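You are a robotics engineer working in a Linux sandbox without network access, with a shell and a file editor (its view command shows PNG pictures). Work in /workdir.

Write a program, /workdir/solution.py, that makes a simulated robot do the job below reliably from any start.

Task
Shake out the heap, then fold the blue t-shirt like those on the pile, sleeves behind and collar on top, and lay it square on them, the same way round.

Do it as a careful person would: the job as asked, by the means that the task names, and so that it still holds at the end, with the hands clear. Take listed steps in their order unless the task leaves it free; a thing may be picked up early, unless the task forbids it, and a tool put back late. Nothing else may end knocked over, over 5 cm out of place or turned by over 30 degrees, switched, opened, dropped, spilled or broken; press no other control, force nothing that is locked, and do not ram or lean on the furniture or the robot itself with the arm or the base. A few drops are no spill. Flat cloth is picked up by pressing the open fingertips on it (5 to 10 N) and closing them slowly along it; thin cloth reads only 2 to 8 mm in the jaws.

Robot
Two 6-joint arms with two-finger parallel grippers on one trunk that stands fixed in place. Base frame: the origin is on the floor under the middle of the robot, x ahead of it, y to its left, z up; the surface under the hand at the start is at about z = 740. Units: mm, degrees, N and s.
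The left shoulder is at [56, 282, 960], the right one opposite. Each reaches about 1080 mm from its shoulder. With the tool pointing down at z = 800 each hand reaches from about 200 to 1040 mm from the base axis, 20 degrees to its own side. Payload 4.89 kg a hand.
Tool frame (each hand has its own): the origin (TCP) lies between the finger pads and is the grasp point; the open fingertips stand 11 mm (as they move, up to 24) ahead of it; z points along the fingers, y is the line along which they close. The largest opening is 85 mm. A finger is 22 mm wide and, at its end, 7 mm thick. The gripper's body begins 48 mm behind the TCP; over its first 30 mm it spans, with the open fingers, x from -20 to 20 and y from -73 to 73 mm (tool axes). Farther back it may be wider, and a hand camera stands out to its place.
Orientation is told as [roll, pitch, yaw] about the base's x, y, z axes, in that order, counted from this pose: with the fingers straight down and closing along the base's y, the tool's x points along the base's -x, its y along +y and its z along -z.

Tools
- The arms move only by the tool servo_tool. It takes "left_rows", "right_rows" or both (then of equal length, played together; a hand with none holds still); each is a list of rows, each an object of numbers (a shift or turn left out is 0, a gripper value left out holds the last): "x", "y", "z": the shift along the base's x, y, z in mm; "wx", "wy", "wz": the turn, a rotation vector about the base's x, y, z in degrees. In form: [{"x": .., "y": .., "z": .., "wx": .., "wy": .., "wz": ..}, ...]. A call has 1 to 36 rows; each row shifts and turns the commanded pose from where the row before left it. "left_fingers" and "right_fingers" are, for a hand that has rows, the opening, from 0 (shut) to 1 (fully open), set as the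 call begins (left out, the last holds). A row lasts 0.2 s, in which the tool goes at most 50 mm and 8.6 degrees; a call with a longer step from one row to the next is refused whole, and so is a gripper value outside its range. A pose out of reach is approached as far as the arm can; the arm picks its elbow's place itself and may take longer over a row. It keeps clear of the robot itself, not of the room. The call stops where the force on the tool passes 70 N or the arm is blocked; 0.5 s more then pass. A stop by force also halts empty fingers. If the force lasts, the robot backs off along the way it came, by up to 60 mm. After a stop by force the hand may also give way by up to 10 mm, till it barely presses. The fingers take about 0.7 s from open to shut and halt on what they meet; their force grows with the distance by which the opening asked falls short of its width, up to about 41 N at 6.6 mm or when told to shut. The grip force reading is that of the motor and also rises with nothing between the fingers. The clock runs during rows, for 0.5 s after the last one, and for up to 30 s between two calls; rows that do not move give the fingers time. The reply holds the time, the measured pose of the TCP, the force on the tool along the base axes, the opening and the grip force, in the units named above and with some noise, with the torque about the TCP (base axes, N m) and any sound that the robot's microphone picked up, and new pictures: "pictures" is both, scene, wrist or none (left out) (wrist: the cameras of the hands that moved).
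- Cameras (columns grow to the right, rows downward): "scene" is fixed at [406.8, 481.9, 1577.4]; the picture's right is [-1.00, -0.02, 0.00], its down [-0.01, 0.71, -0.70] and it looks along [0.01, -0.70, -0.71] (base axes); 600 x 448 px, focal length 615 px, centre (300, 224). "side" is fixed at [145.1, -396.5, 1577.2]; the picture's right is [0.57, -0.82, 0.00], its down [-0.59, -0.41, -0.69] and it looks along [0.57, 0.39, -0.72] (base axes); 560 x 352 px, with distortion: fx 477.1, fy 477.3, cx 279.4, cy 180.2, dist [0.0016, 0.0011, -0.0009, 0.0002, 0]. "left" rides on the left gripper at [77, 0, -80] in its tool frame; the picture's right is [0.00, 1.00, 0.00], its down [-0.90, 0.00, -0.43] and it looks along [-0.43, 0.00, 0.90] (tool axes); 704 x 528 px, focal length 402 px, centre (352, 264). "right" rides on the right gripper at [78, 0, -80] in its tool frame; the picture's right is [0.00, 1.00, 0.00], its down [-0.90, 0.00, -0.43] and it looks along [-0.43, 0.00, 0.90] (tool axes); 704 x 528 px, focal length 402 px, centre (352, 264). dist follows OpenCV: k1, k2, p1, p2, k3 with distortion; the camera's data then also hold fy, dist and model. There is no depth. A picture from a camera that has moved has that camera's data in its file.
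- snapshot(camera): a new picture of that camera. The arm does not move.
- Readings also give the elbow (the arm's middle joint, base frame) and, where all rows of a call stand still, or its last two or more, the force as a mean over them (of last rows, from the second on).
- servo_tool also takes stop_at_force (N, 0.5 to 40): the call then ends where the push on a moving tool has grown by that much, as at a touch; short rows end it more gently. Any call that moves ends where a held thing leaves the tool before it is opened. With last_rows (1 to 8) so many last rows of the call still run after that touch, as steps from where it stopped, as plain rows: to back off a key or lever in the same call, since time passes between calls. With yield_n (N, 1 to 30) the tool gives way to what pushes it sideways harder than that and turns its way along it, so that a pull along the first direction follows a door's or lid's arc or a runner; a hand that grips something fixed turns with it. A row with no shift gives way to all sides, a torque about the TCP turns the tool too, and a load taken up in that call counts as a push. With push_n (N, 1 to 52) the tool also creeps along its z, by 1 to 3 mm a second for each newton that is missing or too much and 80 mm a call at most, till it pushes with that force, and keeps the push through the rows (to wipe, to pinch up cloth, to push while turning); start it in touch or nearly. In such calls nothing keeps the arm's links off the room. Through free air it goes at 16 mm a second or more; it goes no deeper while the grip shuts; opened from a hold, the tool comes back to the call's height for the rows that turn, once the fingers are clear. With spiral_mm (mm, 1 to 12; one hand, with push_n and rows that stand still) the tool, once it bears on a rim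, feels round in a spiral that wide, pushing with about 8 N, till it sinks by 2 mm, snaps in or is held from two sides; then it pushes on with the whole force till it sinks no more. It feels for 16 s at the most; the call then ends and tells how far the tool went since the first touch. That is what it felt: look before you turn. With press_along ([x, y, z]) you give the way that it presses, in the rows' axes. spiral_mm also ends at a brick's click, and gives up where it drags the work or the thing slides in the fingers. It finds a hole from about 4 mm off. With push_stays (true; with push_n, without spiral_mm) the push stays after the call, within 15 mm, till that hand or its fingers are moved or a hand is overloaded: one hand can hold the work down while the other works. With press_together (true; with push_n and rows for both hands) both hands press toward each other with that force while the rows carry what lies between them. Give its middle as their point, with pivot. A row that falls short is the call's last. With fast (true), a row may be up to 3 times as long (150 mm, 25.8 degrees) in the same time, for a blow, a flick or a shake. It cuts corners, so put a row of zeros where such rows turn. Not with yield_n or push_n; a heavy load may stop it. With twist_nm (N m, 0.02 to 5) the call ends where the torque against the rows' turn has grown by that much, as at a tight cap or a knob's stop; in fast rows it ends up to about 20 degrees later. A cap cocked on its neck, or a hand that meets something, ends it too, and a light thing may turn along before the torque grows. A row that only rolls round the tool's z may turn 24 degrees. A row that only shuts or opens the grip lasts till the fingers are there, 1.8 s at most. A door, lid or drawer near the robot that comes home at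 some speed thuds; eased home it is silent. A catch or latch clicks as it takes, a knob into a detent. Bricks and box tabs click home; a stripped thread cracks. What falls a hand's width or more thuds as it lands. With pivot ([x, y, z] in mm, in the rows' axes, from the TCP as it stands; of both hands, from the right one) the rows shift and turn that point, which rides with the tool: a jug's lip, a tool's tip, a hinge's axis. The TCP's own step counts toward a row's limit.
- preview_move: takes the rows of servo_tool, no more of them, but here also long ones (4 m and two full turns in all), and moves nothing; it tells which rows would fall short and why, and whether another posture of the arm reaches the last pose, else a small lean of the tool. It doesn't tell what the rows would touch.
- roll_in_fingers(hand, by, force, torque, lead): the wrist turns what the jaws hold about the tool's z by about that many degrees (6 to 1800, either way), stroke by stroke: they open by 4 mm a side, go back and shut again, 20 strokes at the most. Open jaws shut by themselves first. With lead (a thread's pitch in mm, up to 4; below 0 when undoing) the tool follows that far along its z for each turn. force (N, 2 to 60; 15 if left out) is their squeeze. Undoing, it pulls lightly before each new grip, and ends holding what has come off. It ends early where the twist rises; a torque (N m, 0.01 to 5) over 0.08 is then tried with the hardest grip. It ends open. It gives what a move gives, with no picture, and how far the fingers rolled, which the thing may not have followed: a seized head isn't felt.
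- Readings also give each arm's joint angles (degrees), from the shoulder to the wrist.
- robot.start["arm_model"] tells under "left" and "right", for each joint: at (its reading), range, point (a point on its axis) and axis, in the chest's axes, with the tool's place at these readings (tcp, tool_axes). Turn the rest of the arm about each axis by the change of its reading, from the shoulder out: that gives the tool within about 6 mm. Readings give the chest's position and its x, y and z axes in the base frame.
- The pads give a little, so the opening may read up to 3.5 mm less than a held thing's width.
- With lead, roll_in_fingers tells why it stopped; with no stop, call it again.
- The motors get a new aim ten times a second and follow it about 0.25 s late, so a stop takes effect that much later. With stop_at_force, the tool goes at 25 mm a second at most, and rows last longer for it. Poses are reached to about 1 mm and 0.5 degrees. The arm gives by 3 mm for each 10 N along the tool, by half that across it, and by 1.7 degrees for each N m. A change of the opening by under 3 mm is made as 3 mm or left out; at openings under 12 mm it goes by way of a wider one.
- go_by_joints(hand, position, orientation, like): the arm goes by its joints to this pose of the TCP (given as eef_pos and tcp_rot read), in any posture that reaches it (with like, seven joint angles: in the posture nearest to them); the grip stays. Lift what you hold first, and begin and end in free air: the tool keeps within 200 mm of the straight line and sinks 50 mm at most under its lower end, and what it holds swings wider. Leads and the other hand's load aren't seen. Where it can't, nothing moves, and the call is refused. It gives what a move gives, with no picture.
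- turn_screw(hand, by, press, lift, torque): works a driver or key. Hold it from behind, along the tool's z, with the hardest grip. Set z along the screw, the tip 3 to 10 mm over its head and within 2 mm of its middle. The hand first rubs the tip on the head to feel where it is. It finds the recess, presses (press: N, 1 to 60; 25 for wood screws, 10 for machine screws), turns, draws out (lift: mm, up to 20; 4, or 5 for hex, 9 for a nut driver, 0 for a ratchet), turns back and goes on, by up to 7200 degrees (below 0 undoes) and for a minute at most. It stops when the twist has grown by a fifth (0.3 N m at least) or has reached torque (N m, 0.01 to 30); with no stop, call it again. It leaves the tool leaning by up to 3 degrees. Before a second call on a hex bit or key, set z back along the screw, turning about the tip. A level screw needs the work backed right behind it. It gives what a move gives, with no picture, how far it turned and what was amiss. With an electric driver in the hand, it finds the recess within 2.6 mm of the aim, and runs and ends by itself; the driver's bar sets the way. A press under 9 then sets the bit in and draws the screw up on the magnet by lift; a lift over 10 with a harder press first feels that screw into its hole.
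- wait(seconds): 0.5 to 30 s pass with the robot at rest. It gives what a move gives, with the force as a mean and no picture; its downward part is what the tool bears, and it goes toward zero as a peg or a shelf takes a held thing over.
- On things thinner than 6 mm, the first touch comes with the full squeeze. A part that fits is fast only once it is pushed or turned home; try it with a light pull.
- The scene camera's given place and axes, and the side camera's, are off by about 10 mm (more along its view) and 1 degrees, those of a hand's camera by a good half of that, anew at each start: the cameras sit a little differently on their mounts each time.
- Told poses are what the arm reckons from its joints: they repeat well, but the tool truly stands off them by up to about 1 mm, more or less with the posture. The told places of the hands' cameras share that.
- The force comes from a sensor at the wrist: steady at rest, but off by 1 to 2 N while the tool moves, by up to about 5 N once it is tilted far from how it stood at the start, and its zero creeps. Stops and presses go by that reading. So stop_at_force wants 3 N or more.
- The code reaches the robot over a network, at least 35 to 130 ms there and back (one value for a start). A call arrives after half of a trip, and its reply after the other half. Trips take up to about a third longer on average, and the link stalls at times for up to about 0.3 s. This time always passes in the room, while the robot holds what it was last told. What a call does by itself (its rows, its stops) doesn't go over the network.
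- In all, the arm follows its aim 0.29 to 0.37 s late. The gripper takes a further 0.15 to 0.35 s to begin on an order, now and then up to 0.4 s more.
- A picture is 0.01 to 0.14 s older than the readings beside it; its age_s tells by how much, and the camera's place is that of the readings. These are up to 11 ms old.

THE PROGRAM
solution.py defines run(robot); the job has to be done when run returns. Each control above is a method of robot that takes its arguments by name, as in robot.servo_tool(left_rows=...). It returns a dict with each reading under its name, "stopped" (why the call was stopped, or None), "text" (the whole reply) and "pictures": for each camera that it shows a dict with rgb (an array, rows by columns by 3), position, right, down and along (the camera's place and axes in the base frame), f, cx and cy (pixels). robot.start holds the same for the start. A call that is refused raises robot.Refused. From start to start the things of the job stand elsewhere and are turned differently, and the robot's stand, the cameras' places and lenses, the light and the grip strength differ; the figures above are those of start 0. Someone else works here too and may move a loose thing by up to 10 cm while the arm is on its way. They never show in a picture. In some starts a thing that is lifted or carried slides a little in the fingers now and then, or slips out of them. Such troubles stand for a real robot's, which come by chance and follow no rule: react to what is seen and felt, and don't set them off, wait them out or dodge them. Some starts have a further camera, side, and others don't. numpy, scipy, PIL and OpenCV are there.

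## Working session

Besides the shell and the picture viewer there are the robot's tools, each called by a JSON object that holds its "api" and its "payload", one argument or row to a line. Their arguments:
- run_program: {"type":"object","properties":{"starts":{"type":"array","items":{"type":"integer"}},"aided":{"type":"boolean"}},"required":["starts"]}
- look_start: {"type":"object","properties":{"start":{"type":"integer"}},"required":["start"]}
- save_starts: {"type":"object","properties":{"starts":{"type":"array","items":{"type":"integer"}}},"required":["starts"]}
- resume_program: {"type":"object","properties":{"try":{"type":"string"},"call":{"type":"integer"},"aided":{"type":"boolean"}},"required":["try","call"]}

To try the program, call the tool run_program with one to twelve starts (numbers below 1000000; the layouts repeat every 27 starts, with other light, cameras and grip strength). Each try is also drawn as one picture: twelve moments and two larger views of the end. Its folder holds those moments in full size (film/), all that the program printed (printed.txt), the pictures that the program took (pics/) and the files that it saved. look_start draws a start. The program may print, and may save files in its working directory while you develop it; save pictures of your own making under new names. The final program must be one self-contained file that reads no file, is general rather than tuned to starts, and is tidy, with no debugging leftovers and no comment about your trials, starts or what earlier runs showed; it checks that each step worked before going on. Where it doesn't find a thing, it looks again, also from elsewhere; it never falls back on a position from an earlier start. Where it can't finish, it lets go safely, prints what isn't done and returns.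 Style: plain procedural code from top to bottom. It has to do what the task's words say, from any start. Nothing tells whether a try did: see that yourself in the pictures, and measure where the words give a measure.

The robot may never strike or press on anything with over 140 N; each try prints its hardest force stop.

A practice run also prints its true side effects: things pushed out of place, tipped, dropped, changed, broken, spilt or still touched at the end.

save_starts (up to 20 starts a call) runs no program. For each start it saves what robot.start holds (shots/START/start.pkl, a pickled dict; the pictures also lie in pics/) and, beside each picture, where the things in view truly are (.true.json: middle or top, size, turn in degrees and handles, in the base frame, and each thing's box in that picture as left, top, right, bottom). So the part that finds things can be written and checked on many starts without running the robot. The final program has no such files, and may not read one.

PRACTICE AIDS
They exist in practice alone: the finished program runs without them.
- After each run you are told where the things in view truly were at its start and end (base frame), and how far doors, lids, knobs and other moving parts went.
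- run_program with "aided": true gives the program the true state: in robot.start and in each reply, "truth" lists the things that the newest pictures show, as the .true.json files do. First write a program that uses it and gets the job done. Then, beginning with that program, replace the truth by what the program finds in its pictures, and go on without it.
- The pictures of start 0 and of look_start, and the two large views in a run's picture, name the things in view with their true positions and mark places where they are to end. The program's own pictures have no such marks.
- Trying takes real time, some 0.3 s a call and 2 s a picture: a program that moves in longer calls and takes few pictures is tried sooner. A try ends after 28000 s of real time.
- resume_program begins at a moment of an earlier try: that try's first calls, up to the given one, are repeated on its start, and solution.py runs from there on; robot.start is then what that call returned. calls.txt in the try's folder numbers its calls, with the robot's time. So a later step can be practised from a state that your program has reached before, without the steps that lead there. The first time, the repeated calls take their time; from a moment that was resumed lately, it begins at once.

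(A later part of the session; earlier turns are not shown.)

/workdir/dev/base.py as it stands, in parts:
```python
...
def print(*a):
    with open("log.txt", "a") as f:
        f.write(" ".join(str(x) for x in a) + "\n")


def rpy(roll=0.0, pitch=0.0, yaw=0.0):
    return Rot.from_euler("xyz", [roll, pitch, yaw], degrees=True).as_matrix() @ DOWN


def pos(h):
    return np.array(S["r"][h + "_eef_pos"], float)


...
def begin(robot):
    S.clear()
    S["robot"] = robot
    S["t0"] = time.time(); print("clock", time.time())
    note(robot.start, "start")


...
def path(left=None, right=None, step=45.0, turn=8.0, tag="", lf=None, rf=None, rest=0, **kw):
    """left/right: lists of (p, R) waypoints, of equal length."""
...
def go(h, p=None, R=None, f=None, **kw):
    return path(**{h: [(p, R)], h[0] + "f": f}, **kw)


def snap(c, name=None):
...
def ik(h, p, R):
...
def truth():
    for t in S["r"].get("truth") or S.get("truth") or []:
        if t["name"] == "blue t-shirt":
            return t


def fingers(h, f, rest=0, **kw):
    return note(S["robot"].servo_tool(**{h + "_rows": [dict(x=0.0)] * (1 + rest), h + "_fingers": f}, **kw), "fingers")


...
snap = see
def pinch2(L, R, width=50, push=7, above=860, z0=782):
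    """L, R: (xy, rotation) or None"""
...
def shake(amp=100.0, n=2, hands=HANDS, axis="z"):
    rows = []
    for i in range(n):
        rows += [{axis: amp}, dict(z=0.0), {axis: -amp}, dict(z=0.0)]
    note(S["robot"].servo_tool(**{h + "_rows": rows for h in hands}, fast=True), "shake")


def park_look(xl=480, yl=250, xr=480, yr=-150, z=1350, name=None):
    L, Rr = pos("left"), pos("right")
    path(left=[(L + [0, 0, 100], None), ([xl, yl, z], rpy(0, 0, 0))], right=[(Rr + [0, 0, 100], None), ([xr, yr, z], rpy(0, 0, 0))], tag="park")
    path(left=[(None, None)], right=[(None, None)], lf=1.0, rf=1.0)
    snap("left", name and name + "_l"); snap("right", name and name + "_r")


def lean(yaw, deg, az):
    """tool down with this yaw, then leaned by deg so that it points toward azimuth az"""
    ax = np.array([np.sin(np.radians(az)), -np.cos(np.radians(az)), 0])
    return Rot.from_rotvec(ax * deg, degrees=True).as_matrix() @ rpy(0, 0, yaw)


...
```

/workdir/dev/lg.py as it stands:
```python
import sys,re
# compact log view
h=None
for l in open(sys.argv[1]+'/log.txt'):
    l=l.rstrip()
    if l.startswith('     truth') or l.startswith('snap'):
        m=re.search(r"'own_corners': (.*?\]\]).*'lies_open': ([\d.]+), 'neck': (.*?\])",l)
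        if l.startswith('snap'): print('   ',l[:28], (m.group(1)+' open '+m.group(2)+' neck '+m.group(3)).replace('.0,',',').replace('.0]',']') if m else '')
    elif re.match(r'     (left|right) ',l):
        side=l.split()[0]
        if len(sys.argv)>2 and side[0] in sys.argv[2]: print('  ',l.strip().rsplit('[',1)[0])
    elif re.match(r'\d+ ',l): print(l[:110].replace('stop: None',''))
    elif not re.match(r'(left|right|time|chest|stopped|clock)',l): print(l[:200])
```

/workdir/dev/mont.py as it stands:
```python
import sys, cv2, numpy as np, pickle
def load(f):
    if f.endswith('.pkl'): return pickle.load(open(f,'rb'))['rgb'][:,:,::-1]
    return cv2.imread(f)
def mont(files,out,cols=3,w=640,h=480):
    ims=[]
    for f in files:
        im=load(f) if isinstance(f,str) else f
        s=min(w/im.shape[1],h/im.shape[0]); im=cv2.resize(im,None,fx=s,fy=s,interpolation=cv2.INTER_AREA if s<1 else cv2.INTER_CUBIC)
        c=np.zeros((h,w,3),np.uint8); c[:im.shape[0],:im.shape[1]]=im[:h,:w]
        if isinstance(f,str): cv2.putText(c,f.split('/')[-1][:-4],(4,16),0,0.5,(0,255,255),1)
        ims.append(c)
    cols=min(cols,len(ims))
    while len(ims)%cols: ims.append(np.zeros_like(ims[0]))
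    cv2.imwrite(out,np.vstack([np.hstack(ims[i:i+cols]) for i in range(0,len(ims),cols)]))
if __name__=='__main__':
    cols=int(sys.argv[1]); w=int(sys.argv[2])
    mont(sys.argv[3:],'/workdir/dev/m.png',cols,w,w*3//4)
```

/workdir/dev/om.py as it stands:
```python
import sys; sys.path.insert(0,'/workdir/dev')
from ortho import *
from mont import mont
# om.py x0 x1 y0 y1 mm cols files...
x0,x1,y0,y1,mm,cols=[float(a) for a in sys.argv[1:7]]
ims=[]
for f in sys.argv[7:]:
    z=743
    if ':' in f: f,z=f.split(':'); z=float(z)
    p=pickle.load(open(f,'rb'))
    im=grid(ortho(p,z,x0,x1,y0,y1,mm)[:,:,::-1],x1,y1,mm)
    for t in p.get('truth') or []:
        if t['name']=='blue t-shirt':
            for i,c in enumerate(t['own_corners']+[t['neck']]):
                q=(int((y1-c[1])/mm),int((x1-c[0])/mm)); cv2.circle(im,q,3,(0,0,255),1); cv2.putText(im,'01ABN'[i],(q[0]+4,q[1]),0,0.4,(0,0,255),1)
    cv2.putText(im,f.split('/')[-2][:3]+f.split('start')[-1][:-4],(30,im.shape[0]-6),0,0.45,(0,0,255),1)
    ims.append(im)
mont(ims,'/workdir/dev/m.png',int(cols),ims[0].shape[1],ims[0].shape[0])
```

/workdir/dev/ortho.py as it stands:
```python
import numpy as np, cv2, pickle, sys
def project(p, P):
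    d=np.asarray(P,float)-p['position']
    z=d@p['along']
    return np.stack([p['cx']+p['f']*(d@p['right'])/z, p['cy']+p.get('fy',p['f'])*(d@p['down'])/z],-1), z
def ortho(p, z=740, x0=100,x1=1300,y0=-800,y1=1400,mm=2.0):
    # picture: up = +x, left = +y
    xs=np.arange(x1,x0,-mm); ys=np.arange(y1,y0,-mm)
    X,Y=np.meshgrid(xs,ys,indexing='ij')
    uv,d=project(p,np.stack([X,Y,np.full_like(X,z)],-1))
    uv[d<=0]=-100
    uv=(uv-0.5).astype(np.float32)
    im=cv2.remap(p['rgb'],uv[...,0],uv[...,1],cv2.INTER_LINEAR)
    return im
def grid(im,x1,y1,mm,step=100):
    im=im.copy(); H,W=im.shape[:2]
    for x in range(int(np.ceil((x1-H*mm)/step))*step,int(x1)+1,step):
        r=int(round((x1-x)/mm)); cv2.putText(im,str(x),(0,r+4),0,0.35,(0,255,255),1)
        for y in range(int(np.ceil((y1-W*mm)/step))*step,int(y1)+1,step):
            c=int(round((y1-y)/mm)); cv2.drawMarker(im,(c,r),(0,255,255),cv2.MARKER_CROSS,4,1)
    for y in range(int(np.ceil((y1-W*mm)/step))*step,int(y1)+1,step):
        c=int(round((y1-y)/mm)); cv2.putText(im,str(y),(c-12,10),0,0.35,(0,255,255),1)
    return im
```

View /workdir/dev/m.png

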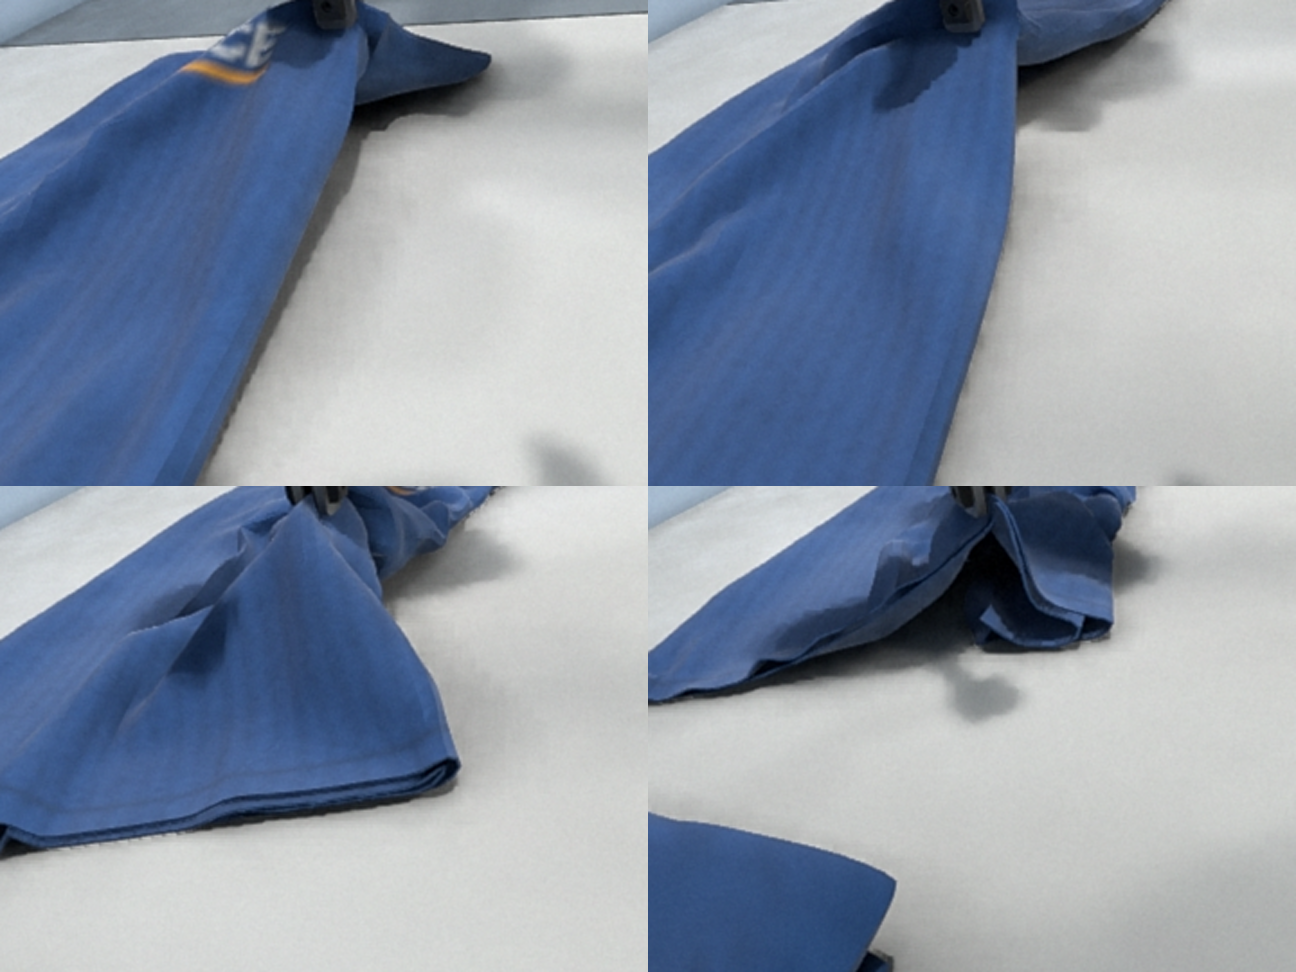

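```bash
cd /workdir && cat >> dev/base.py <<'EOF'


def span(h, p, R):
    s = ik(h, p, R)
    return 9999 if s is None else s[1]


def reach(h, p, R, limit=800):
    """lean the tool outward just enough"""
    base = np.array([60, 420 if h == "left" else -420])
    az = np.degrees(np.arctan2(p[1] - base[1], p[0] - base[0]))
    ax = np.array([np.sin(np.radians(az)), -np.cos(np.radians(az)), 0])
    for d in range(0, 91, 2):
        Q = Rot.from_rotvec(ax * d, degrees=True).as_matrix() @ R
        if span(h, p, Q) <= limit:
            return np.array(p, float), Q
    print("OUT OF REACH", h, p)
    return np.array(p, float), Q


def both(L, Rr, **kw):
    return path(left=[reach("left", p, R) for p, R in L], right=[reach("right", p, R) for p, R in Rr], **kw)
EOF
cat > dev/e17.py <<'EOF'
def tuck(P_up, P_down, stretch=6):
    L, Rr = pos("left"), pos("right")
    L[1] += stretch; Rr[1] -= stretch
    V = rpy(0, 0, -90)
    both([([L[0] + a, L[1], b], V) for a, b in P_up], [([Rr[0] + a, Rr[1], b], V) for a, b in P_up], tag="up", step=35, rest=2)
    snap("scene"); snap("side")
    both([([L[0] + a, L[1], b], V) for a, b in P_down], [([Rr[0] + a, Rr[1], b], V) for a, b in P_down], tag="down", step=25)
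    path(left=[(None, None)], right=[(None, None)], lf=0.4, rf=0.4, rest=1)
def run(robot):
    begin(robot)
    V = rpy(0, 0, -90)
    fingers("left", 0.6)
    go("left", pos("left") + [0, 0, 100])
    go("left", [812, 200, 950], V)
    snap("left")
    pinch2(([815, 276], V), None, width=44, above=830)
    go("right", None, V)
    tuck([(0, 800), (-120, 930), (-310, 1030)], [(-10, 785), (25, 772)])
    park_look(name="a")
    t = truth()
    C, N = np.array(t["own_corners"][1]), np.array(t["neck"])
    pinch2(([C[0] + 104, C[1] - 22], V), ([N[0] + 5 - 132, N[1] + 20], V), width=44)
    tuck([(5, 800), (60, 910), (140, 975), (280, 1000)], [(5, 785), (-18, 772)])
    park_look(name="b")
EOF
cat dev/base.py dev/e17.py > solution.py
```

```text
(no output)
```

{"api": "resume_program", "payload": {
  "try": "017_start10",
  "call": 39,
  "aided": true
}}

```text
start 10: the program ran to its end; ended at 141 s after 30 calls; force stops 0; side effects: none; picture: runs/021_start10/film.png
truly, at the start (base frame, mm): blue t-shirt middle [670.0, -36.0, 784.0], its own corners (two of the hem, then the upper outer ends) [[577.0, -50.0, 744.0], [680.0, -16.0, 742.0], [598.0, -169.0, 752.0], [598.0, 20.0, 741.0]], the middle of its top edge [783.0, -61.0, 744.0], 12% lying open
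truly, at the end (base frame, mm): blue t-shirt middle [696.0, -57.0, 746.0], its own corners (two of the hem, then the upper outer ends) [[774.0, 312.0, 742.0], [651.0, 297.0, 742.0], [766.0, -252.0, 746.0], [645.0, -215.0, 741.0]], the middle of its top edge [677.0, -365.0, 742.0], 55% lying open
```

```bash
cd /workdir && python3 dev/lg.py runs/021_start10 | grep -E "snap|OUT" | cut -c1-170; python3 dev/om.py 380 950 -450 420 1.3 1 runs/021_start10/v_a_r.pkl; cp dev/m.png dev/m2.png; python3 dev/om.py 380 950 -450 420 1.3 1 runs/021_start10/v_b_r.pkl; cp dev/m.png dev/m3.png; python3 dev/mont.py 2 660 dev/m2.png dev/m3.png runs/021_start10/v_01_left.pkl runs/021_start10/v_07_side.pkl
```

```text
    snap left None real=34 [{'na [[917, 313, 742], [441, 280, 742], [376, -230, 674], [708, -176, 749]] open 0.83 neck [683, -361, 742]
    snap scene None real=141 [{' [[520, 318, 927], [458, 291, 742], [379, -222, 672], [520, -229, 819]] open 0.22 neck [505, -367, 876]
    snap side None real=142 [{'n [[521, 318, 927], [458, 291, 742], [379, -222, 672], [515, -229, 818]] open 0.22 neck [509, -368, 877]
    snap left a_l real=201 [{'na [[774, 315, 743], [478, 293, 742], [369, -225, 708], [669, -218, 741]] open 0.76 neck [707, -363, 742]
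    snap right a_r real=202 [{'n [[774, 315, 743], [478, 293, 742], [369, -225, 708], [669, -218, 741]] open 0.76 neck [707, -363, 742]
    snap scene None real=284 [{' [[775, 314, 742], [841, 298, 885], [804, -245, 769], [667, -216, 742]] open 0.28 neck [847, -362, 858]
    snap side None real=286 [{'n [[775, 314, 742], [841, 297, 886], [805, -245, 769], [667, -216, 742]] open 0.28 neck [848, -362, 858]
    snap left b_l real=356 [{'na [[774, 312, 742], [651, 297, 742], [766, -252, 746], [645, -215, 741]] open 0.55 neck [677, -365, 742]
    snap right b_r real=357 [{'n [[774, 312, 742], [651, 297, 742], [766, -252, 746], [645, -215, 741]] open 0.55 neck [677, -365, 742]
```

View /workdir/dev/m.png

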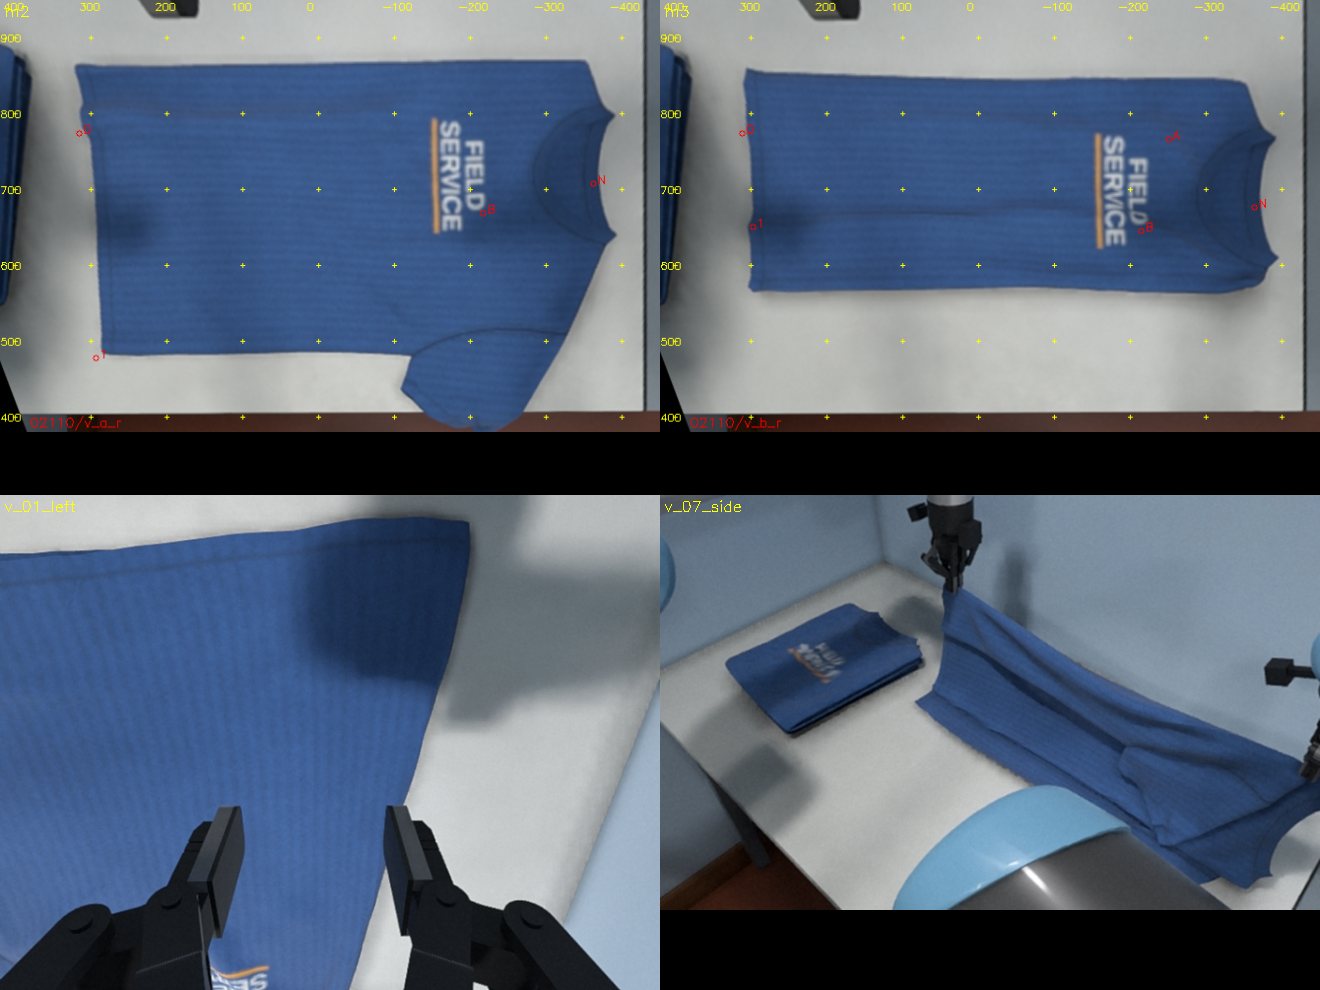

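```bash
cd /workdir && python3 dev/lg.py runs/021_start10 lr | cut -c1-150 | grep -A2 -E "shut|down" | grep -v "^--"; python3 - <<'EOF'
import sys,glob; sys.path.insert(0,'dev')
from mont import *
ims=[]
for f in ['runs/021_start10/v_b_l.pkl','runs/021_start10/v_b_r.pkl']:
    im=load(f)[20:300]
    g=im.astype(np.float32); g=np.clip((g-20)*2.0,0,255).astype(np.uint8)
    ims.append(cv2.resize(g,None,fx=1.9,fy=1.9,interpolation=cv2.INTER_CUBIC)[::-1,::-1])
cv2.imwrite('dev/m.png',np.vstack(ims))
EOF
```

```text
7 shut t=98.6 real=103 
   left [815.9, 275.5, 766.7] [0.1, 0.1, -90.1] F [1.2, 1.0, 7.1] w 6.0 5.1 
   right [809.5, -345.4, 773.0] [0.0, -0.1, -83.1] F [0.7, 0.7, 0.3] w 3.7 13.0 
10 down t=108.0 real=178 
   left [841.3, 281.3, 772.8] [0.0, 0.0, -89.6] F [-1.4, -0.2, 0.7] w 3.2 42.8 
   right [835.6, -351.1, 772.4] [-0.1, 0.4, -90.3] F [0.2, 0.7, 0.4] w 3.7 13.7 
17 shut t=125.7 real=247 
   left [583.0, 271.4, 766.6] [0.1, -0.1, -89.9] F [0.8, -0.3, 6.8] w 3.7 42.5 
   right [580.7, -343.0, 766.3] [0.3, -0.2, -90.0] F [1.5, -0.2, 7.5] w 3.2 42.9 
19 down t=133.6 real=330 
   left [565.3, 277.5, 773.0] [0.0, 0.2, -89.9] F [1.2, 0.3, 2.3] w 3.7 42.6 
   right [563.0, -348.8, 773.1] [0.0, 0.2, -90.0] F [1.7, 1.0, 0.7] w 3.2 42.1 
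```

View /workdir/dev/m.png

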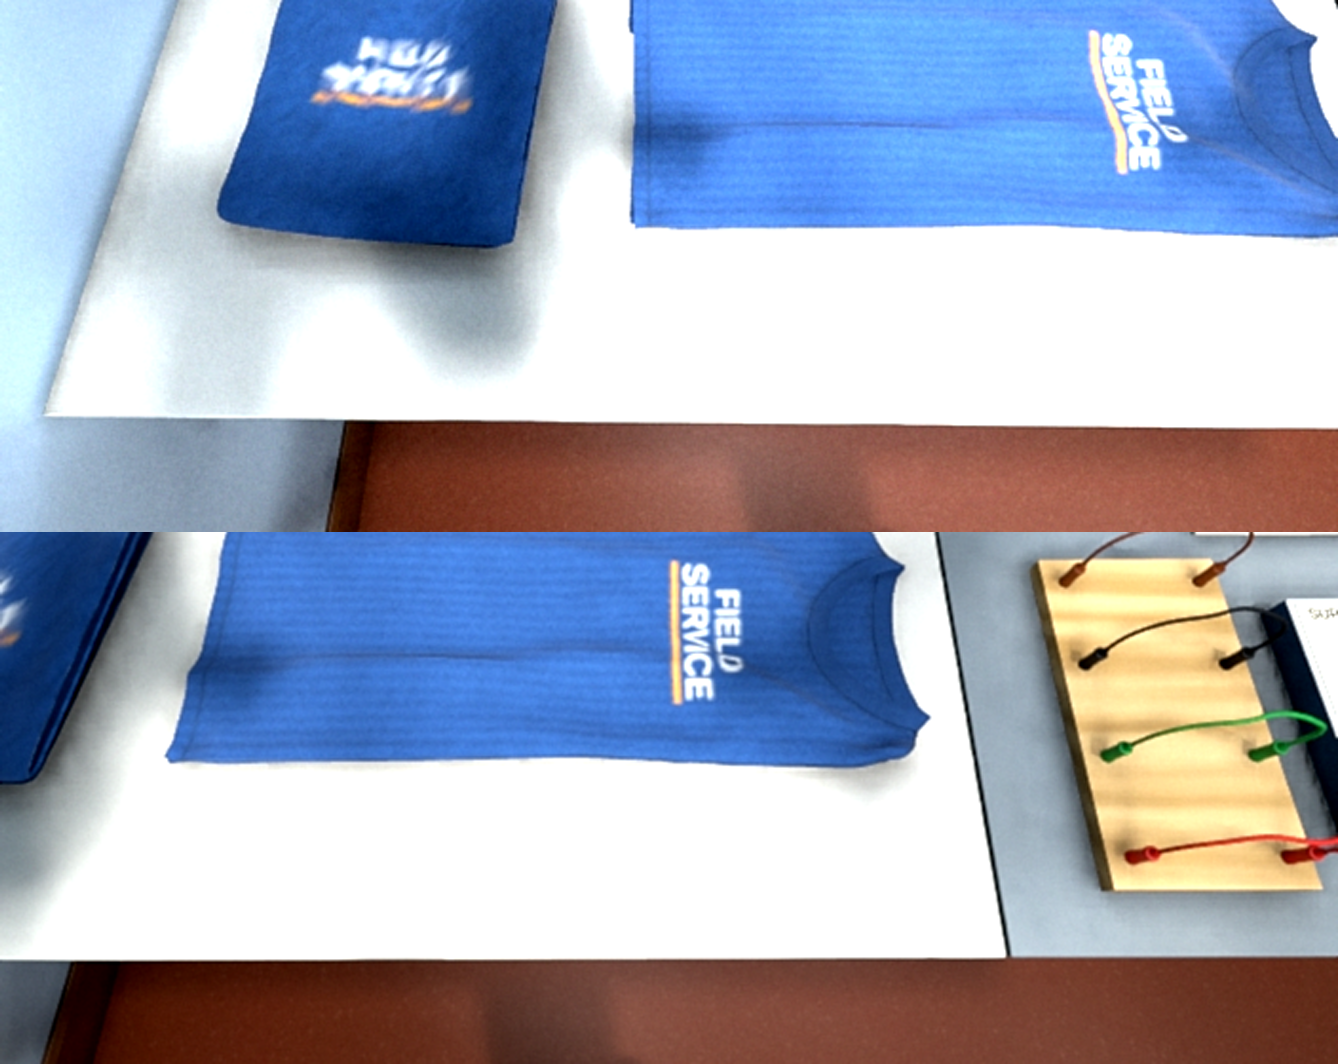

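```bash
cd /workdir && tail -1 runs/021_start10/calls.txt; cat > dev/e18.py <<'EOF'
def run(robot):
    begin(robot)
    V0 = rpy(0, 0, 0)
    path(left=[([812, 50, 1000], V0)], right=[([585, -100, 1000], V0)], tag="pre")
    pinch2(([832, -24], V0), ([582, -24], V0), width=65, z0=790, push=10)
    c = np.array([707, -24]); r = 125 + 4
    def pair(c, yaw, z, tilt=0):
        u = np.array([np.cos(np.radians(yaw)), np.sin(np.radians(yaw))])
        R = lean(yaw, tilt, yaw - 90)
        return ([*(c + r * u), z], R), ([*(c - r * u), z], R)
    def mv(W, **kw):
        both([w[0] for w in W], [w[1] for w in W], **kw)
    mv([pair(c, 0, 800), pair(c, 0, 900), pair(c, 0, 1000)], tag="lift", step=30)
    snap("scene")
    mv([pair(c, 0, 1080), pair(c + [-20, 10], 0, 1160)], tag="lift", step=30)
    snap("scene")
    mv([pair(c + [-20, 10], 30, 1160), pair(c, 60, 1160, 10), pair(c + [60, -60], 90, 1160, 25)], tag="turn", step=35, turn=6)
    snap("scene"); snap("side")
    y = -180
    mv([pair(np.array([900, y]), 90, 1160, 55), pair(np.array([900, y]), 90, 1110, 55), pair(np.array([620, y]), 90, 815, 40), pair(np.array([560, y]), 90, 768, 40)], tag="lay", step=30)
    snap("scene")
    path(left=[(None, None)], right=[(None, None)], lf=0.25, rf=0.25, rest=1)
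    L, Rr = pos("left"), pos("right")
    path(left=[(L + [-50, 0, 45], None)], right=[(Rr + [-50, 0, 45], None)], step=25)
    park_look(xl=520, yl=200, xr=560, yr=-200, z=1250, name="a")
EOF
cat dev/base.py dev/e18.py > solution.py
```

```text
69 141.1 s snapshot
```

{"api": "resume_program", "payload": {
  "try": "021_start10",
  "call": 69,
  "aided": true
}}

```text
start 10: the program ran to its end; ended at 182 s after 20 calls; force stops 0; side effects: none; picture: runs/022_start10/film.png
truly, at the start (base frame, mm): blue t-shirt middle [670.0, -36.0, 784.0], its own corners (two of the hem, then the upper outer ends) [[577.0, -50.0, 744.0], [680.0, -16.0, 742.0], [598.0, -169.0, 752.0], [598.0, 20.0, 741.0]], the middle of its top edge [783.0, -61.0, 744.0], 12% lying open
truly, at the end (base frame, mm): blue t-shirt middle [719.0, -189.0, 751.0], its own corners (two of the hem, then the upper outer ends) [[866.0, -42.0, 747.0], [862.0, -259.0, 752.0], [837.0, -216.0, 746.0], [804.0, -130.0, 754.0]], the middle of its top edge [890.0, -201.0, 742.0], 33% lying open
```

```bash
cd /workdir && python3 dev/lg.py runs/022_start10 lr | cut -c1-150 | grep -A3 -E "shut|lift|lay|turn" | grep -v "^--";  python3 dev/om.py 480 1000 -450 50 1.0 1 runs/022_start10/v_a_r.pkl:752; cp dev/m.png dev/m2.png; python3 dev/mont.py 3 500 runs/022_start10/v_0*.pkl dev/m2.png
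```

```text
6 shut t=156.6 real=84 
   left [833.1, -23.9, 766.9] [-0.1, -0.1, -0.1] F [-1.6, 1.5, 10.3] w 3.7 42.9 
   right [582.6, -23.2, 768.3] [0.0, -0.4, 0.0] F [1.8, 0.1, 10.0] w 6.9 23.2 
7 lift t=159.4 real=111 
   left [834.7, -24.4, 993.8] [-4.1, -6.7, 0.1] F [-0.8, 0.4, -0.5] w 3.7 42.8 
   right [577.2, -24.6, 995.8] [0.3, 0.1, 0.0] F [0.9, 0.2, -1.1] w 6.4 22.1 
    snap scene None real=112 [{' [[772, 116, 742], [653, 105, 742], [715, -23, 741], [732, 25, 744]] open 0.27 neck [677, -184, 742]
8 lift t=161.6 real=128 
   left [815.8, -13.6, 1160.2] [-9.2, -15.5, 1.4] F [-0.4, 0.7, 0.6] w 3.7 42.4 
   right [558.1, -14.0, 1159.9] [-0.1, 0.4, 0.0] F [0.8, 0.5, -0.5] w 6.4 22.2 
    snap scene None real=129 [{' [[805, -22, 823], [602, -5, 829], [673, -24, 878], [726, 1, 894]] open 0.08 neck [665, -42, 818]
9 turn t=166.2 real=167 
   left [767.7, 45.1, 1160.6] [-24.7, -0.3, 90.2] F [0.5, 0.9, 0.5] w 3.2 43.5 
   right [767.6, -212.9, 1160.5] [-25.1, -0.1, 89.9] F [1.4, 0.9, -0.7] w 6.4 22.3 
    snap scene None real=168 [{' [[786, 37, 824], [773, -175, 830], [788, -106, 879], [765, -49, 895]] open 0.09 neck [802, -111, 823]
10 lay t=172.3 real=222 
   left [559.4, -51.4, 768.7] [-40.6, -0.1, 90.1] F [1.1, 1.5, 3.5] w 3.2 42.7 
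   right [560.1, -309.3, 768.6] [-40.8, 0.1, 90.1] F [3.4, 1.1, 4.1] w 6.9 22.7 
    snap scene None real=224 [{' [[866, -41, 747], [862, -259, 753], [837, -216, 746], [804, -130, 754]] open 0.33 neck [890, -201, 742]
```

View /workdir/dev/m.png

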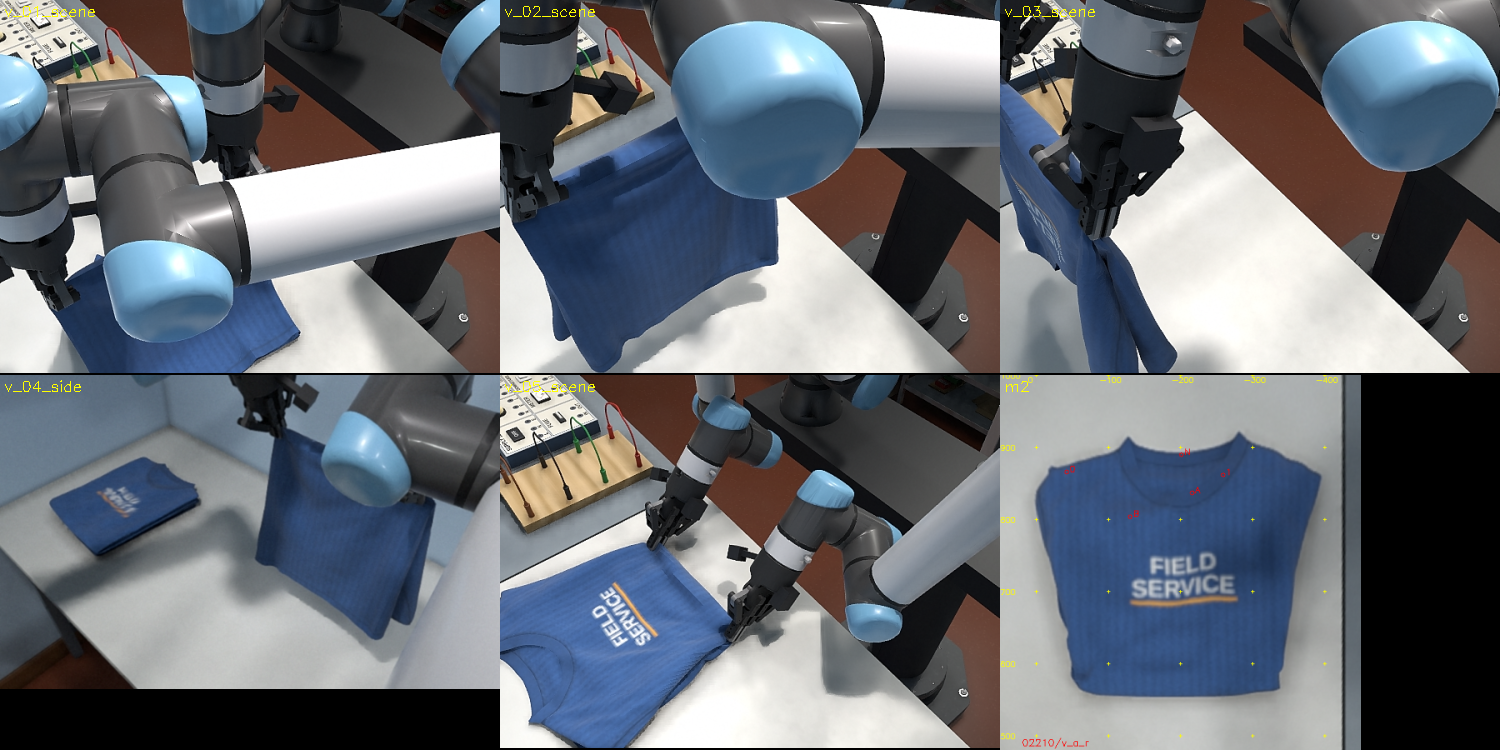

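```bash
cd /workdir && python3 - <<'EOF'
s=open('dev/e18.py').read()
s=s.replace('pinch2(([832, -24], V0), ([582, -24], V0), width=65, z0=790, push=10)','pinch2(([806, -24], V0), ([608, -24], V0), width=80, z0=790, push=16)')
s=s.replace('r = 125 + 4','r = 99 + 3')
s=s.replace('''mv([pair(c, 0, 800), pair(c, 0, 900), pair(c, 0, 1000)], tag="lift", step=30)''','''mv([pair(c, 0, 800), pair(c + [0, -70], 0, 900), pair(c + [0, -150], 0, 1000)], tag="lift", step=30)''')
s=s.replace('''mv([pair(c, 0, 1080), pair(c + [-20, 10], 0, 1160)], tag="lift", step=30)''','''mv([pair(c + [0, -210], 0, 1080), pair(c + [-10, -230], 0, 1150)], tag="lift", step=30)''')
s=s.replace('''mv([pair(c + [-20, 10], 30, 1160), pair(c, 60, 1160, 10), pair(c + [60, -60], 90, 1160, 25)]''','''mv([pair(c + [-10, -210], 30, 1150), pair(c + [0, -180], 60, 1150, 10), pair(c + [60, -160], 90, 1150, 25)]''')
open('dev/e19.py','w').write(s)
EOF
cat dev/base.py dev/e19.py > solution.py
```

```text
(no output)
```

{"api": "resume_program", "payload": {
  "try": "021_start10",
  "call": 69,
  "aided": true
}}

```text
start 10: the program ran to its end; ended at 183 s after 20 calls; force stops 0; side effects: none; picture: runs/023_start10/film.png
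truly, at the start (base frame, mm): blue t-shirt middle [670.0, -36.0, 784.0], its own corners (two of the hem, then the upper outer ends) [[577.0, -50.0, 744.0], [680.0, -16.0, 742.0], [598.0, -169.0, 752.0], [598.0, 20.0, 741.0]], the middle of its top edge [783.0, -61.0, 744.0], 12% lying open
truly, at the end (base frame, mm): blue t-shirt middle [705.0, -189.0, 753.0], its own corners (two of the hem, then the upper outer ends) [[860.0, -72.0, 750.0], [844.0, -252.0, 750.0], [782.0, -223.0, 745.0], [792.0, -163.0, 746.0]], the middle of its top edge [881.0, -203.0, 742.0], 31% lying open
```

```bash
cd /workdir && python3 dev/lg.py runs/023_start10 lr | cut -c1-150 | grep -A3 -E "shut|lift|lay|turn" | grep -v "^--";  python3 dev/om.py 480 1000 -450 50 1.0 1 runs/023_start10/v_a_r.pkl:752; cp dev/m.png dev/m2.png; python3 dev/mont.py 2 560 runs/023_start10/v_0[345]*.pkl dev/m2.png
```

```text
6 shut t=156.9 real=105 
   left [807.1, -24.3, 768.0] [-0.3, -0.6, -0.1] F [-1.9, 0.9, 17.3] w 7.1 23.7 
   right [609.0, -23.5, 767.9] [0.3, -0.1, 0.1] F [-0.7, -0.1, 15.4] w 7.1 36.1 
7 lift t=160.3 real=151 
   left [806.9, -173.3, 990.2] [-13.9, -16.7, 2.1] F [-0.5, 0.1, 0.8] w 6.9 21.1 
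   right [603.9, -174.4, 993.3] [-0.2, -0.1, -0.1] F [1.2, 0.3, -1.3] w 6.9 34.9 
    snap scene None real=153 [{' [[781, -60, 742], [662, -70, 742], [733, -164, 743], [724, -139, 755]] open 0.23 neck [681, -323, 742]
8 lift t=162.5 real=177 
   left [799.4, -253.7, 1149.2] [-34.9, -31.9, 10.3] F [-1.6, 0.4, 1.3] w 6.9 20.7 
   right [595.8, -254.1, 1149.6] [-0.1, 0.1, 0.1] F [2.4, 0.6, -1.1] w 6.9 35.0 
    snap scene None real=179 [{' [[832, -271, 840], [633, -249, 837], [669, -239, 885], [752, -276, 903]] open 0.08 neck [697, -293, 826]
9 turn t=167.0 real=226 
   left [767.2, -82.1, 1150.5] [-25.1, 0.0, 89.8] F [0.5, 0.3, 0.5] w 6.4 20.2 
   right [766.3, -285.9, 1150.5] [-24.9, 0.1, 89.7] F [1.0, 0.3, -1.3] w 6.9 34.1 
    snap scene None real=227 [{' [[779, -82, 822], [784, -258, 836], [765, -231, 883], [778, -184, 914]] open 0.07 neck [810, -208, 821]
10 lay t=172.7 real=287 
   left [560.6, -78.3, 769.6] [-40.8, -0.2, 90.2] F [1.5, 1.2, 5.3] w 6.9 21.5 
   right [560.0, -282.0, 770.0] [-40.7, 0.1, 90.2] F [3.7, 0.2, 5.3] w 6.9 34.8 
    snap scene None real=288 [{' [[860, -72, 750], [844, -252, 751], [783, -223, 745], [792, -162, 746]] open 0.3 neck [881, -202, 742]
```

View /workdir/dev/m.png

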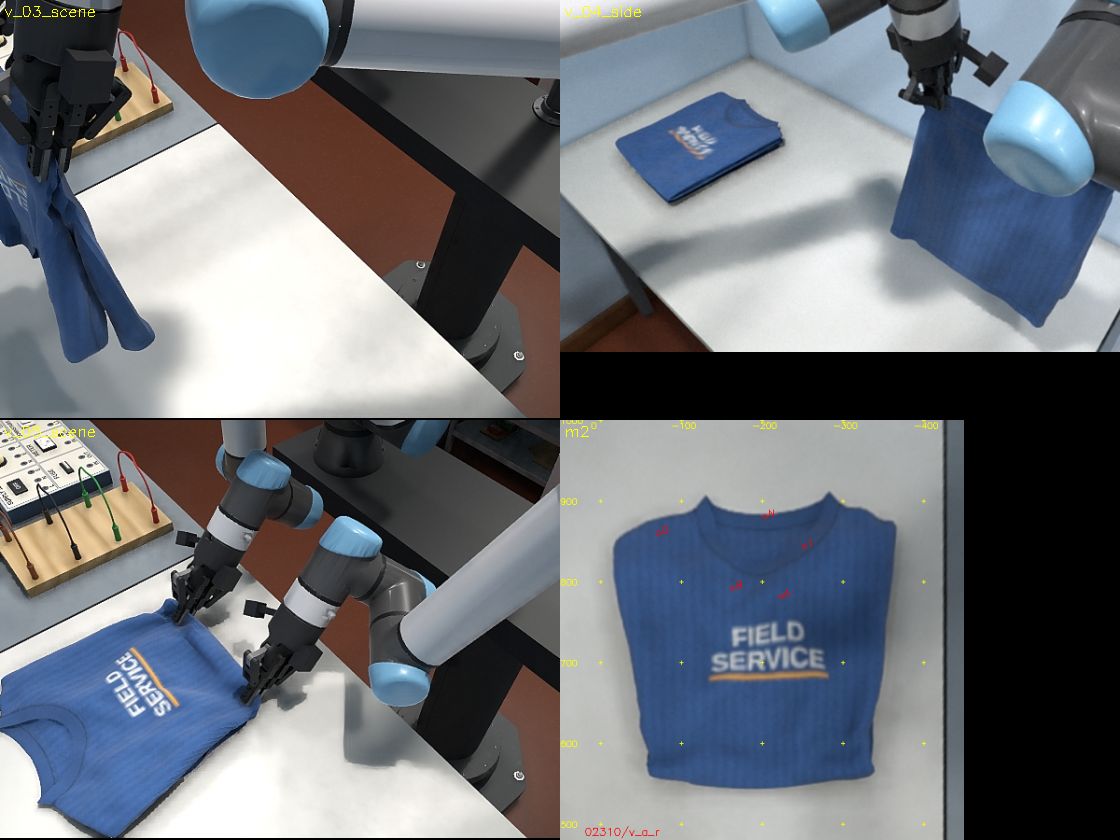

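```bash
cd /workdir && tail -1 runs/023_start10/calls.txt; cat > dev/e20.py <<'EOF'
def run(robot):
    begin(robot)
    y = -198; r = 72
    def tool(s, tilt, out=12):
        return Rot.from_rotvec([0, -tilt, 0], degrees=True).as_matrix() @ Rot.from_rotvec([-s * out, 0, 0], degrees=True).as_matrix() @ rpy(0, 0, -90 * s)
    def mv(W, **kw):
        both([([x, y + r, z], tool(1, t)) for x, z, t in W], [([x, y - r, z], tool(-1, t)) for x, z, t in W], **kw)
    path(left=[([560, 50, 1000], tool(1, 0))], right=[([560, -330, 1000], tool(-1, 0))], tag="pre")
    pinch2(([560, y + r], tool(1, 0)), ([560, y - r], tool(-1, 0)), width=56, z0=795, push=12)
    snap("scene")
    r += 2
    mv([(560, 800, 0), (680, 960, 10), (820, 1130, 30), (880, 1150, 45)], tag="lift", step=30, rest=3)
    snap("scene"); snap("side")
    mv([(900, 1115, 45), (620, 815, 40), (560, 770, 40)], tag="lay", step=30)
    snap("scene")
    path(left=[(None, None)], right=[(None, None)], lf=0.25, rf=0.25, rest=1)
    L, Rr = pos("left"), pos("right")
    path(left=[(L + [-50, 0, 45], None)], right=[(Rr + [-50, 0, 45], None)], step=25)
    park_look(xl=520, yl=200, xr=560, yr=-200, z=1250, name="a")
EOF
cat dev/base.py dev/e20.py > solution.py; python3 - <<'EOF'
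import sys; sys.path.insert(0,'dev')
from base import *
import builtins
def tool(s, tilt, out=12):
        return Rot.from_rotvec([0, -tilt, 0], degrees=True).as_matrix() @ Rot.from_rotvec([-s * out, 0, 0], degrees=True).as_matrix() @ rpy(0, 0, -90 * s)
builtins.print(tool(1,0)[:,2],tool(1,0)[:,0],tool(1,40)[:,2])
EOF
```

```text
89 182.5 s snapshot
[ 0.         -0.20791169 -0.9781476 ] [-2.22044605e-16  9.78147601e-01 -2.07911691e-01] [ 0.62874116 -0.20791169 -0.74930453]
```

{"api": "resume_program", "payload": {
  "try": "023_start10",
  "call": 89,
  "aided": true
}}

```text
start 10: the program ran to its end; ended at 214 s after 17 calls; force stops 0; side effects: none; picture: runs/024_start10/film.png
truly, at the start (base frame, mm): blue t-shirt middle [670.0, -36.0, 784.0], its own corners (two of the hem, then the upper outer ends) [[577.0, -50.0, 744.0], [680.0, -16.0, 742.0], [598.0, -169.0, 752.0], [598.0, 20.0, 741.0]], the middle of its top edge [783.0, -61.0, 744.0], 12% lying open
truly, at the end (base frame, mm): blue t-shirt middle [717.0, -192.0, 751.0], its own corners (two of the hem, then the upper outer ends) [[893.0, -103.0, 744.0], [862.0, -239.0, 751.0], [795.0, -222.0, 745.0], [807.0, -161.0, 745.0]], the middle of its top edge [884.0, -203.0, 742.0], 30% lying open
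```

```bash
cd /workdir && python3 dev/lg.py runs/024_start10 lr | cut -c1-150 | grep -A3 -E "shut|lift|lay|turn" | grep -v "^--";  python3 dev/om.py 480 1000 -450 50 1.0 1 runs/024_start10/v_a_r.pkl:752; cp dev/m.png dev/m2.png; python3 dev/mont.py 2 560 runs/024_start10/v_0[134]*.pkl dev/m2.png
```

```text
6 shut t=194.9 real=68 
   left [560.0, -127.6, 771.8] [0.2, -12.3, -89.9] F [-1.9, 1.1, 12.2] w 4.8 28.3 
   right [561.4, -270.1, 772.9] [-0.7, -11.9, 90.2] F [3.7, -1.0, 12.2] w 7.6 25.4 
    snap scene None real=69 [{'n [[844, -71, 752], [829, -251, 752], [768, -222, 745], [777, -163, 746]] open 0.29 neck [865, -202, 742]
7 lift t=200.1 real=122 
   left [879.6, -123.2, 1143.5] [45.4, -8.5, -98.4] F [0.5, 0.7, 1.4] w 4.4 26.7 
   right [877.6, -271.5, 1143.8] [-45.2, -8.8, 98.5] F [1.7, 0.6, -1.6] w 6.4 20.5 
    snap scene None real=124 [{' [[919, -117, 803], [922, -243, 834], [894, -225, 895], [905, -164, 901]] open 0.07 neck [930, -206, 822]
8 lay t=204.9 real=169 
   left [560.2, -124.4, 771.0] [41.0, -8.9, -98.1] F [1.1, 0.4, 2.3] w 4.4 26.4 
   right [560.7, -272.2, 771.0] [-40.9, -8.7, 97.9] F [2.4, -0.1, 0.4] w 6.4 19.9 
    snap scene None real=172 [{' [[893, -103, 744], [862, -239, 751], [795, -222, 745], [806, -161, 745]] open 0.3 neck [884, -203, 742]
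```

View /workdir/dev/m.png

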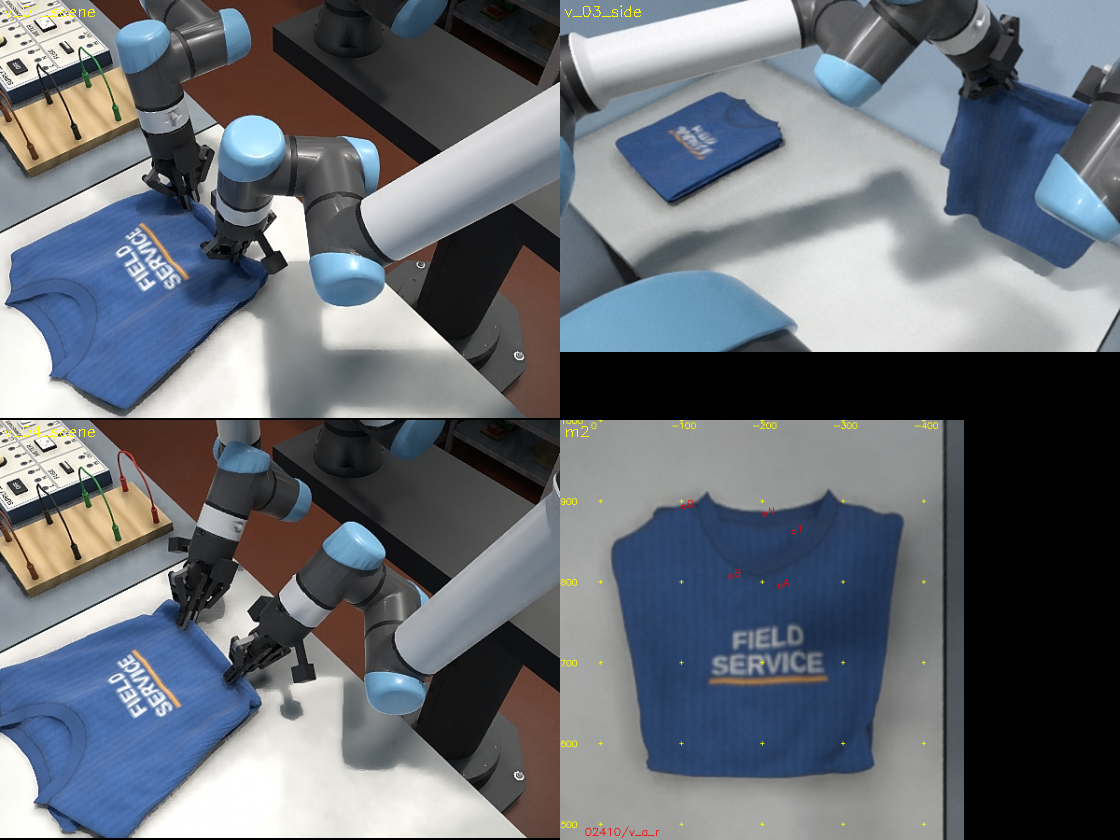

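```bash
cd /workdir && cat > dev/e21.py <<'EOF'
def Ry(t): return Rot.from_rotvec([0, -t, 0], degrees=True).as_matrix()
def tuck(P_up, P_down, out, stretch=6):
    L, Rr = pos("left"), pos("right")
    L[1] += stretch; Rr[1] -= stretch
    V = rpy(0, 0, -90)
    both([([L[0] + a, L[1], b], V) for a, b in P_up], [([Rr[0] + a, Rr[1], b], V) for a, b in P_up], tag="up", step=35, rest=2)
    both([([L[0] + a, L[1], b], Ry(t) @ V) for a, b, t in P_down], [([Rr[0] + a, Rr[1], b], Ry(t) @ V) for a, b, t in P_down], tag="down", step=25)
    path(left=[(None, None)], right=[(None, None)], lf=0.25, rf=0.25, rest=1)
    L, Rr = pos("left"), pos("right")
    path(left=[(L + [out, 0, 30], None)], right=[(Rr + [out, 0, 30], None)], step=25)
def run(robot):
    begin(robot)
    pinch2(([473, 358], rpy(0, 0, -40)), ([842, -104], rpy(0, 0, -36)), width=44, push=8)
    V = rpy(0, 0, -90); W = rpy(0, 0, -80)
    path(left=[([500, 330, 1000], rpy(0, 0, -55)), ([500, 210, 1310], W)],
         right=[([780, -150, 1000], rpy(0, 0, -55)), ([400, -330, 1310], W)], tag="lift")
    path(left=[([510, 265, 1310], None)], right=[([390, -385, 1310], None)], tag="stretch", stop_at_force=3)
    L, Rr = pos("left"), pos("right")
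    path(left=[(L - [0, 4, 0], None)], right=[(Rr + [0, 4, 0], None)])
    shake(-60.0, 2)
    d = pos("left") - pos("right"); d[2] = 0
    P = [np.array(p, float) for p in ([320, -345, 1280], [360, -345, 1190], [750, -345, 790], [770, -345, 772])]
    path(left=[(p + d, W) for p in P], right=[(p, W) for p in P], tag="lay", step=35)
    fingers("left", 0.6)
    go("left", pos("left") + [0, 0, 100])
    go("left", [600, 200, 1200], rpy(0, 0, 0))
    snap("left", "f")
    t = truth()
    C, D = np.array(t["own_corners"][1]), np.array(t["own_corners"][0])
    H = (C + D) / 2 + (D - C) / np.linalg.norm(D - C) * 112
    pinch2(([H[0], H[1] - 24], V), None, width=44, above=830, push=8)
    go("right", None, V)
    tuck([(0, 800), (-120, 930), (-310, 1035)], [(-5, 785, 0), (25, 772, 0)], 25)
    park_look(name="a")
    t = truth()
    C, N = np.array(t["own_corners"][1]), np.array(t["neck"])
    pinch2(([C[0] + 118, C[1] - 24], V), ([N[0] + 11 - 118, N[1] + 20], V), width=44, push=8)
    tuck([(5, 800), (55, 900), (130, 965), (265, 990)], [(5, 787, 25), (-18, 770, 35)], -35)
    park_look(name="b")
EOF
cat dev/base.py dev/e21.py > solution.py
```

```text
(no output)
```

{"api": "resume_program", "payload": {
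  "try": "009_start10",
  "call": 28,
  "aided": true
}}

```text
start 10: the program ran to its end; ended at 150 s after 37 calls; force stops 0; side effects: none; picture: runs/025_start10/film.png
truly, at the start (base frame, mm): blue t-shirt middle [670.0, -36.0, 784.0], its own corners (two of the hem, then the upper outer ends) [[577.0, -50.0, 744.0], [680.0, -16.0, 742.0], [598.0, -169.0, 752.0], [598.0, 20.0, 741.0]], the middle of its top edge [783.0, -61.0, 744.0], 12% lying open
truly, at the end (base frame, mm): blue t-shirt middle [706.0, -67.0, 749.0], its own corners (two of the hem, then the upper outer ends) [[726.0, 289.0, 747.0], [749.0, 276.0, 751.0], [689.0, -241.0, 745.0], [575.0, -202.0, 741.0]], the middle of its top edge [668.0, -373.0, 742.0], 41% lying open
```

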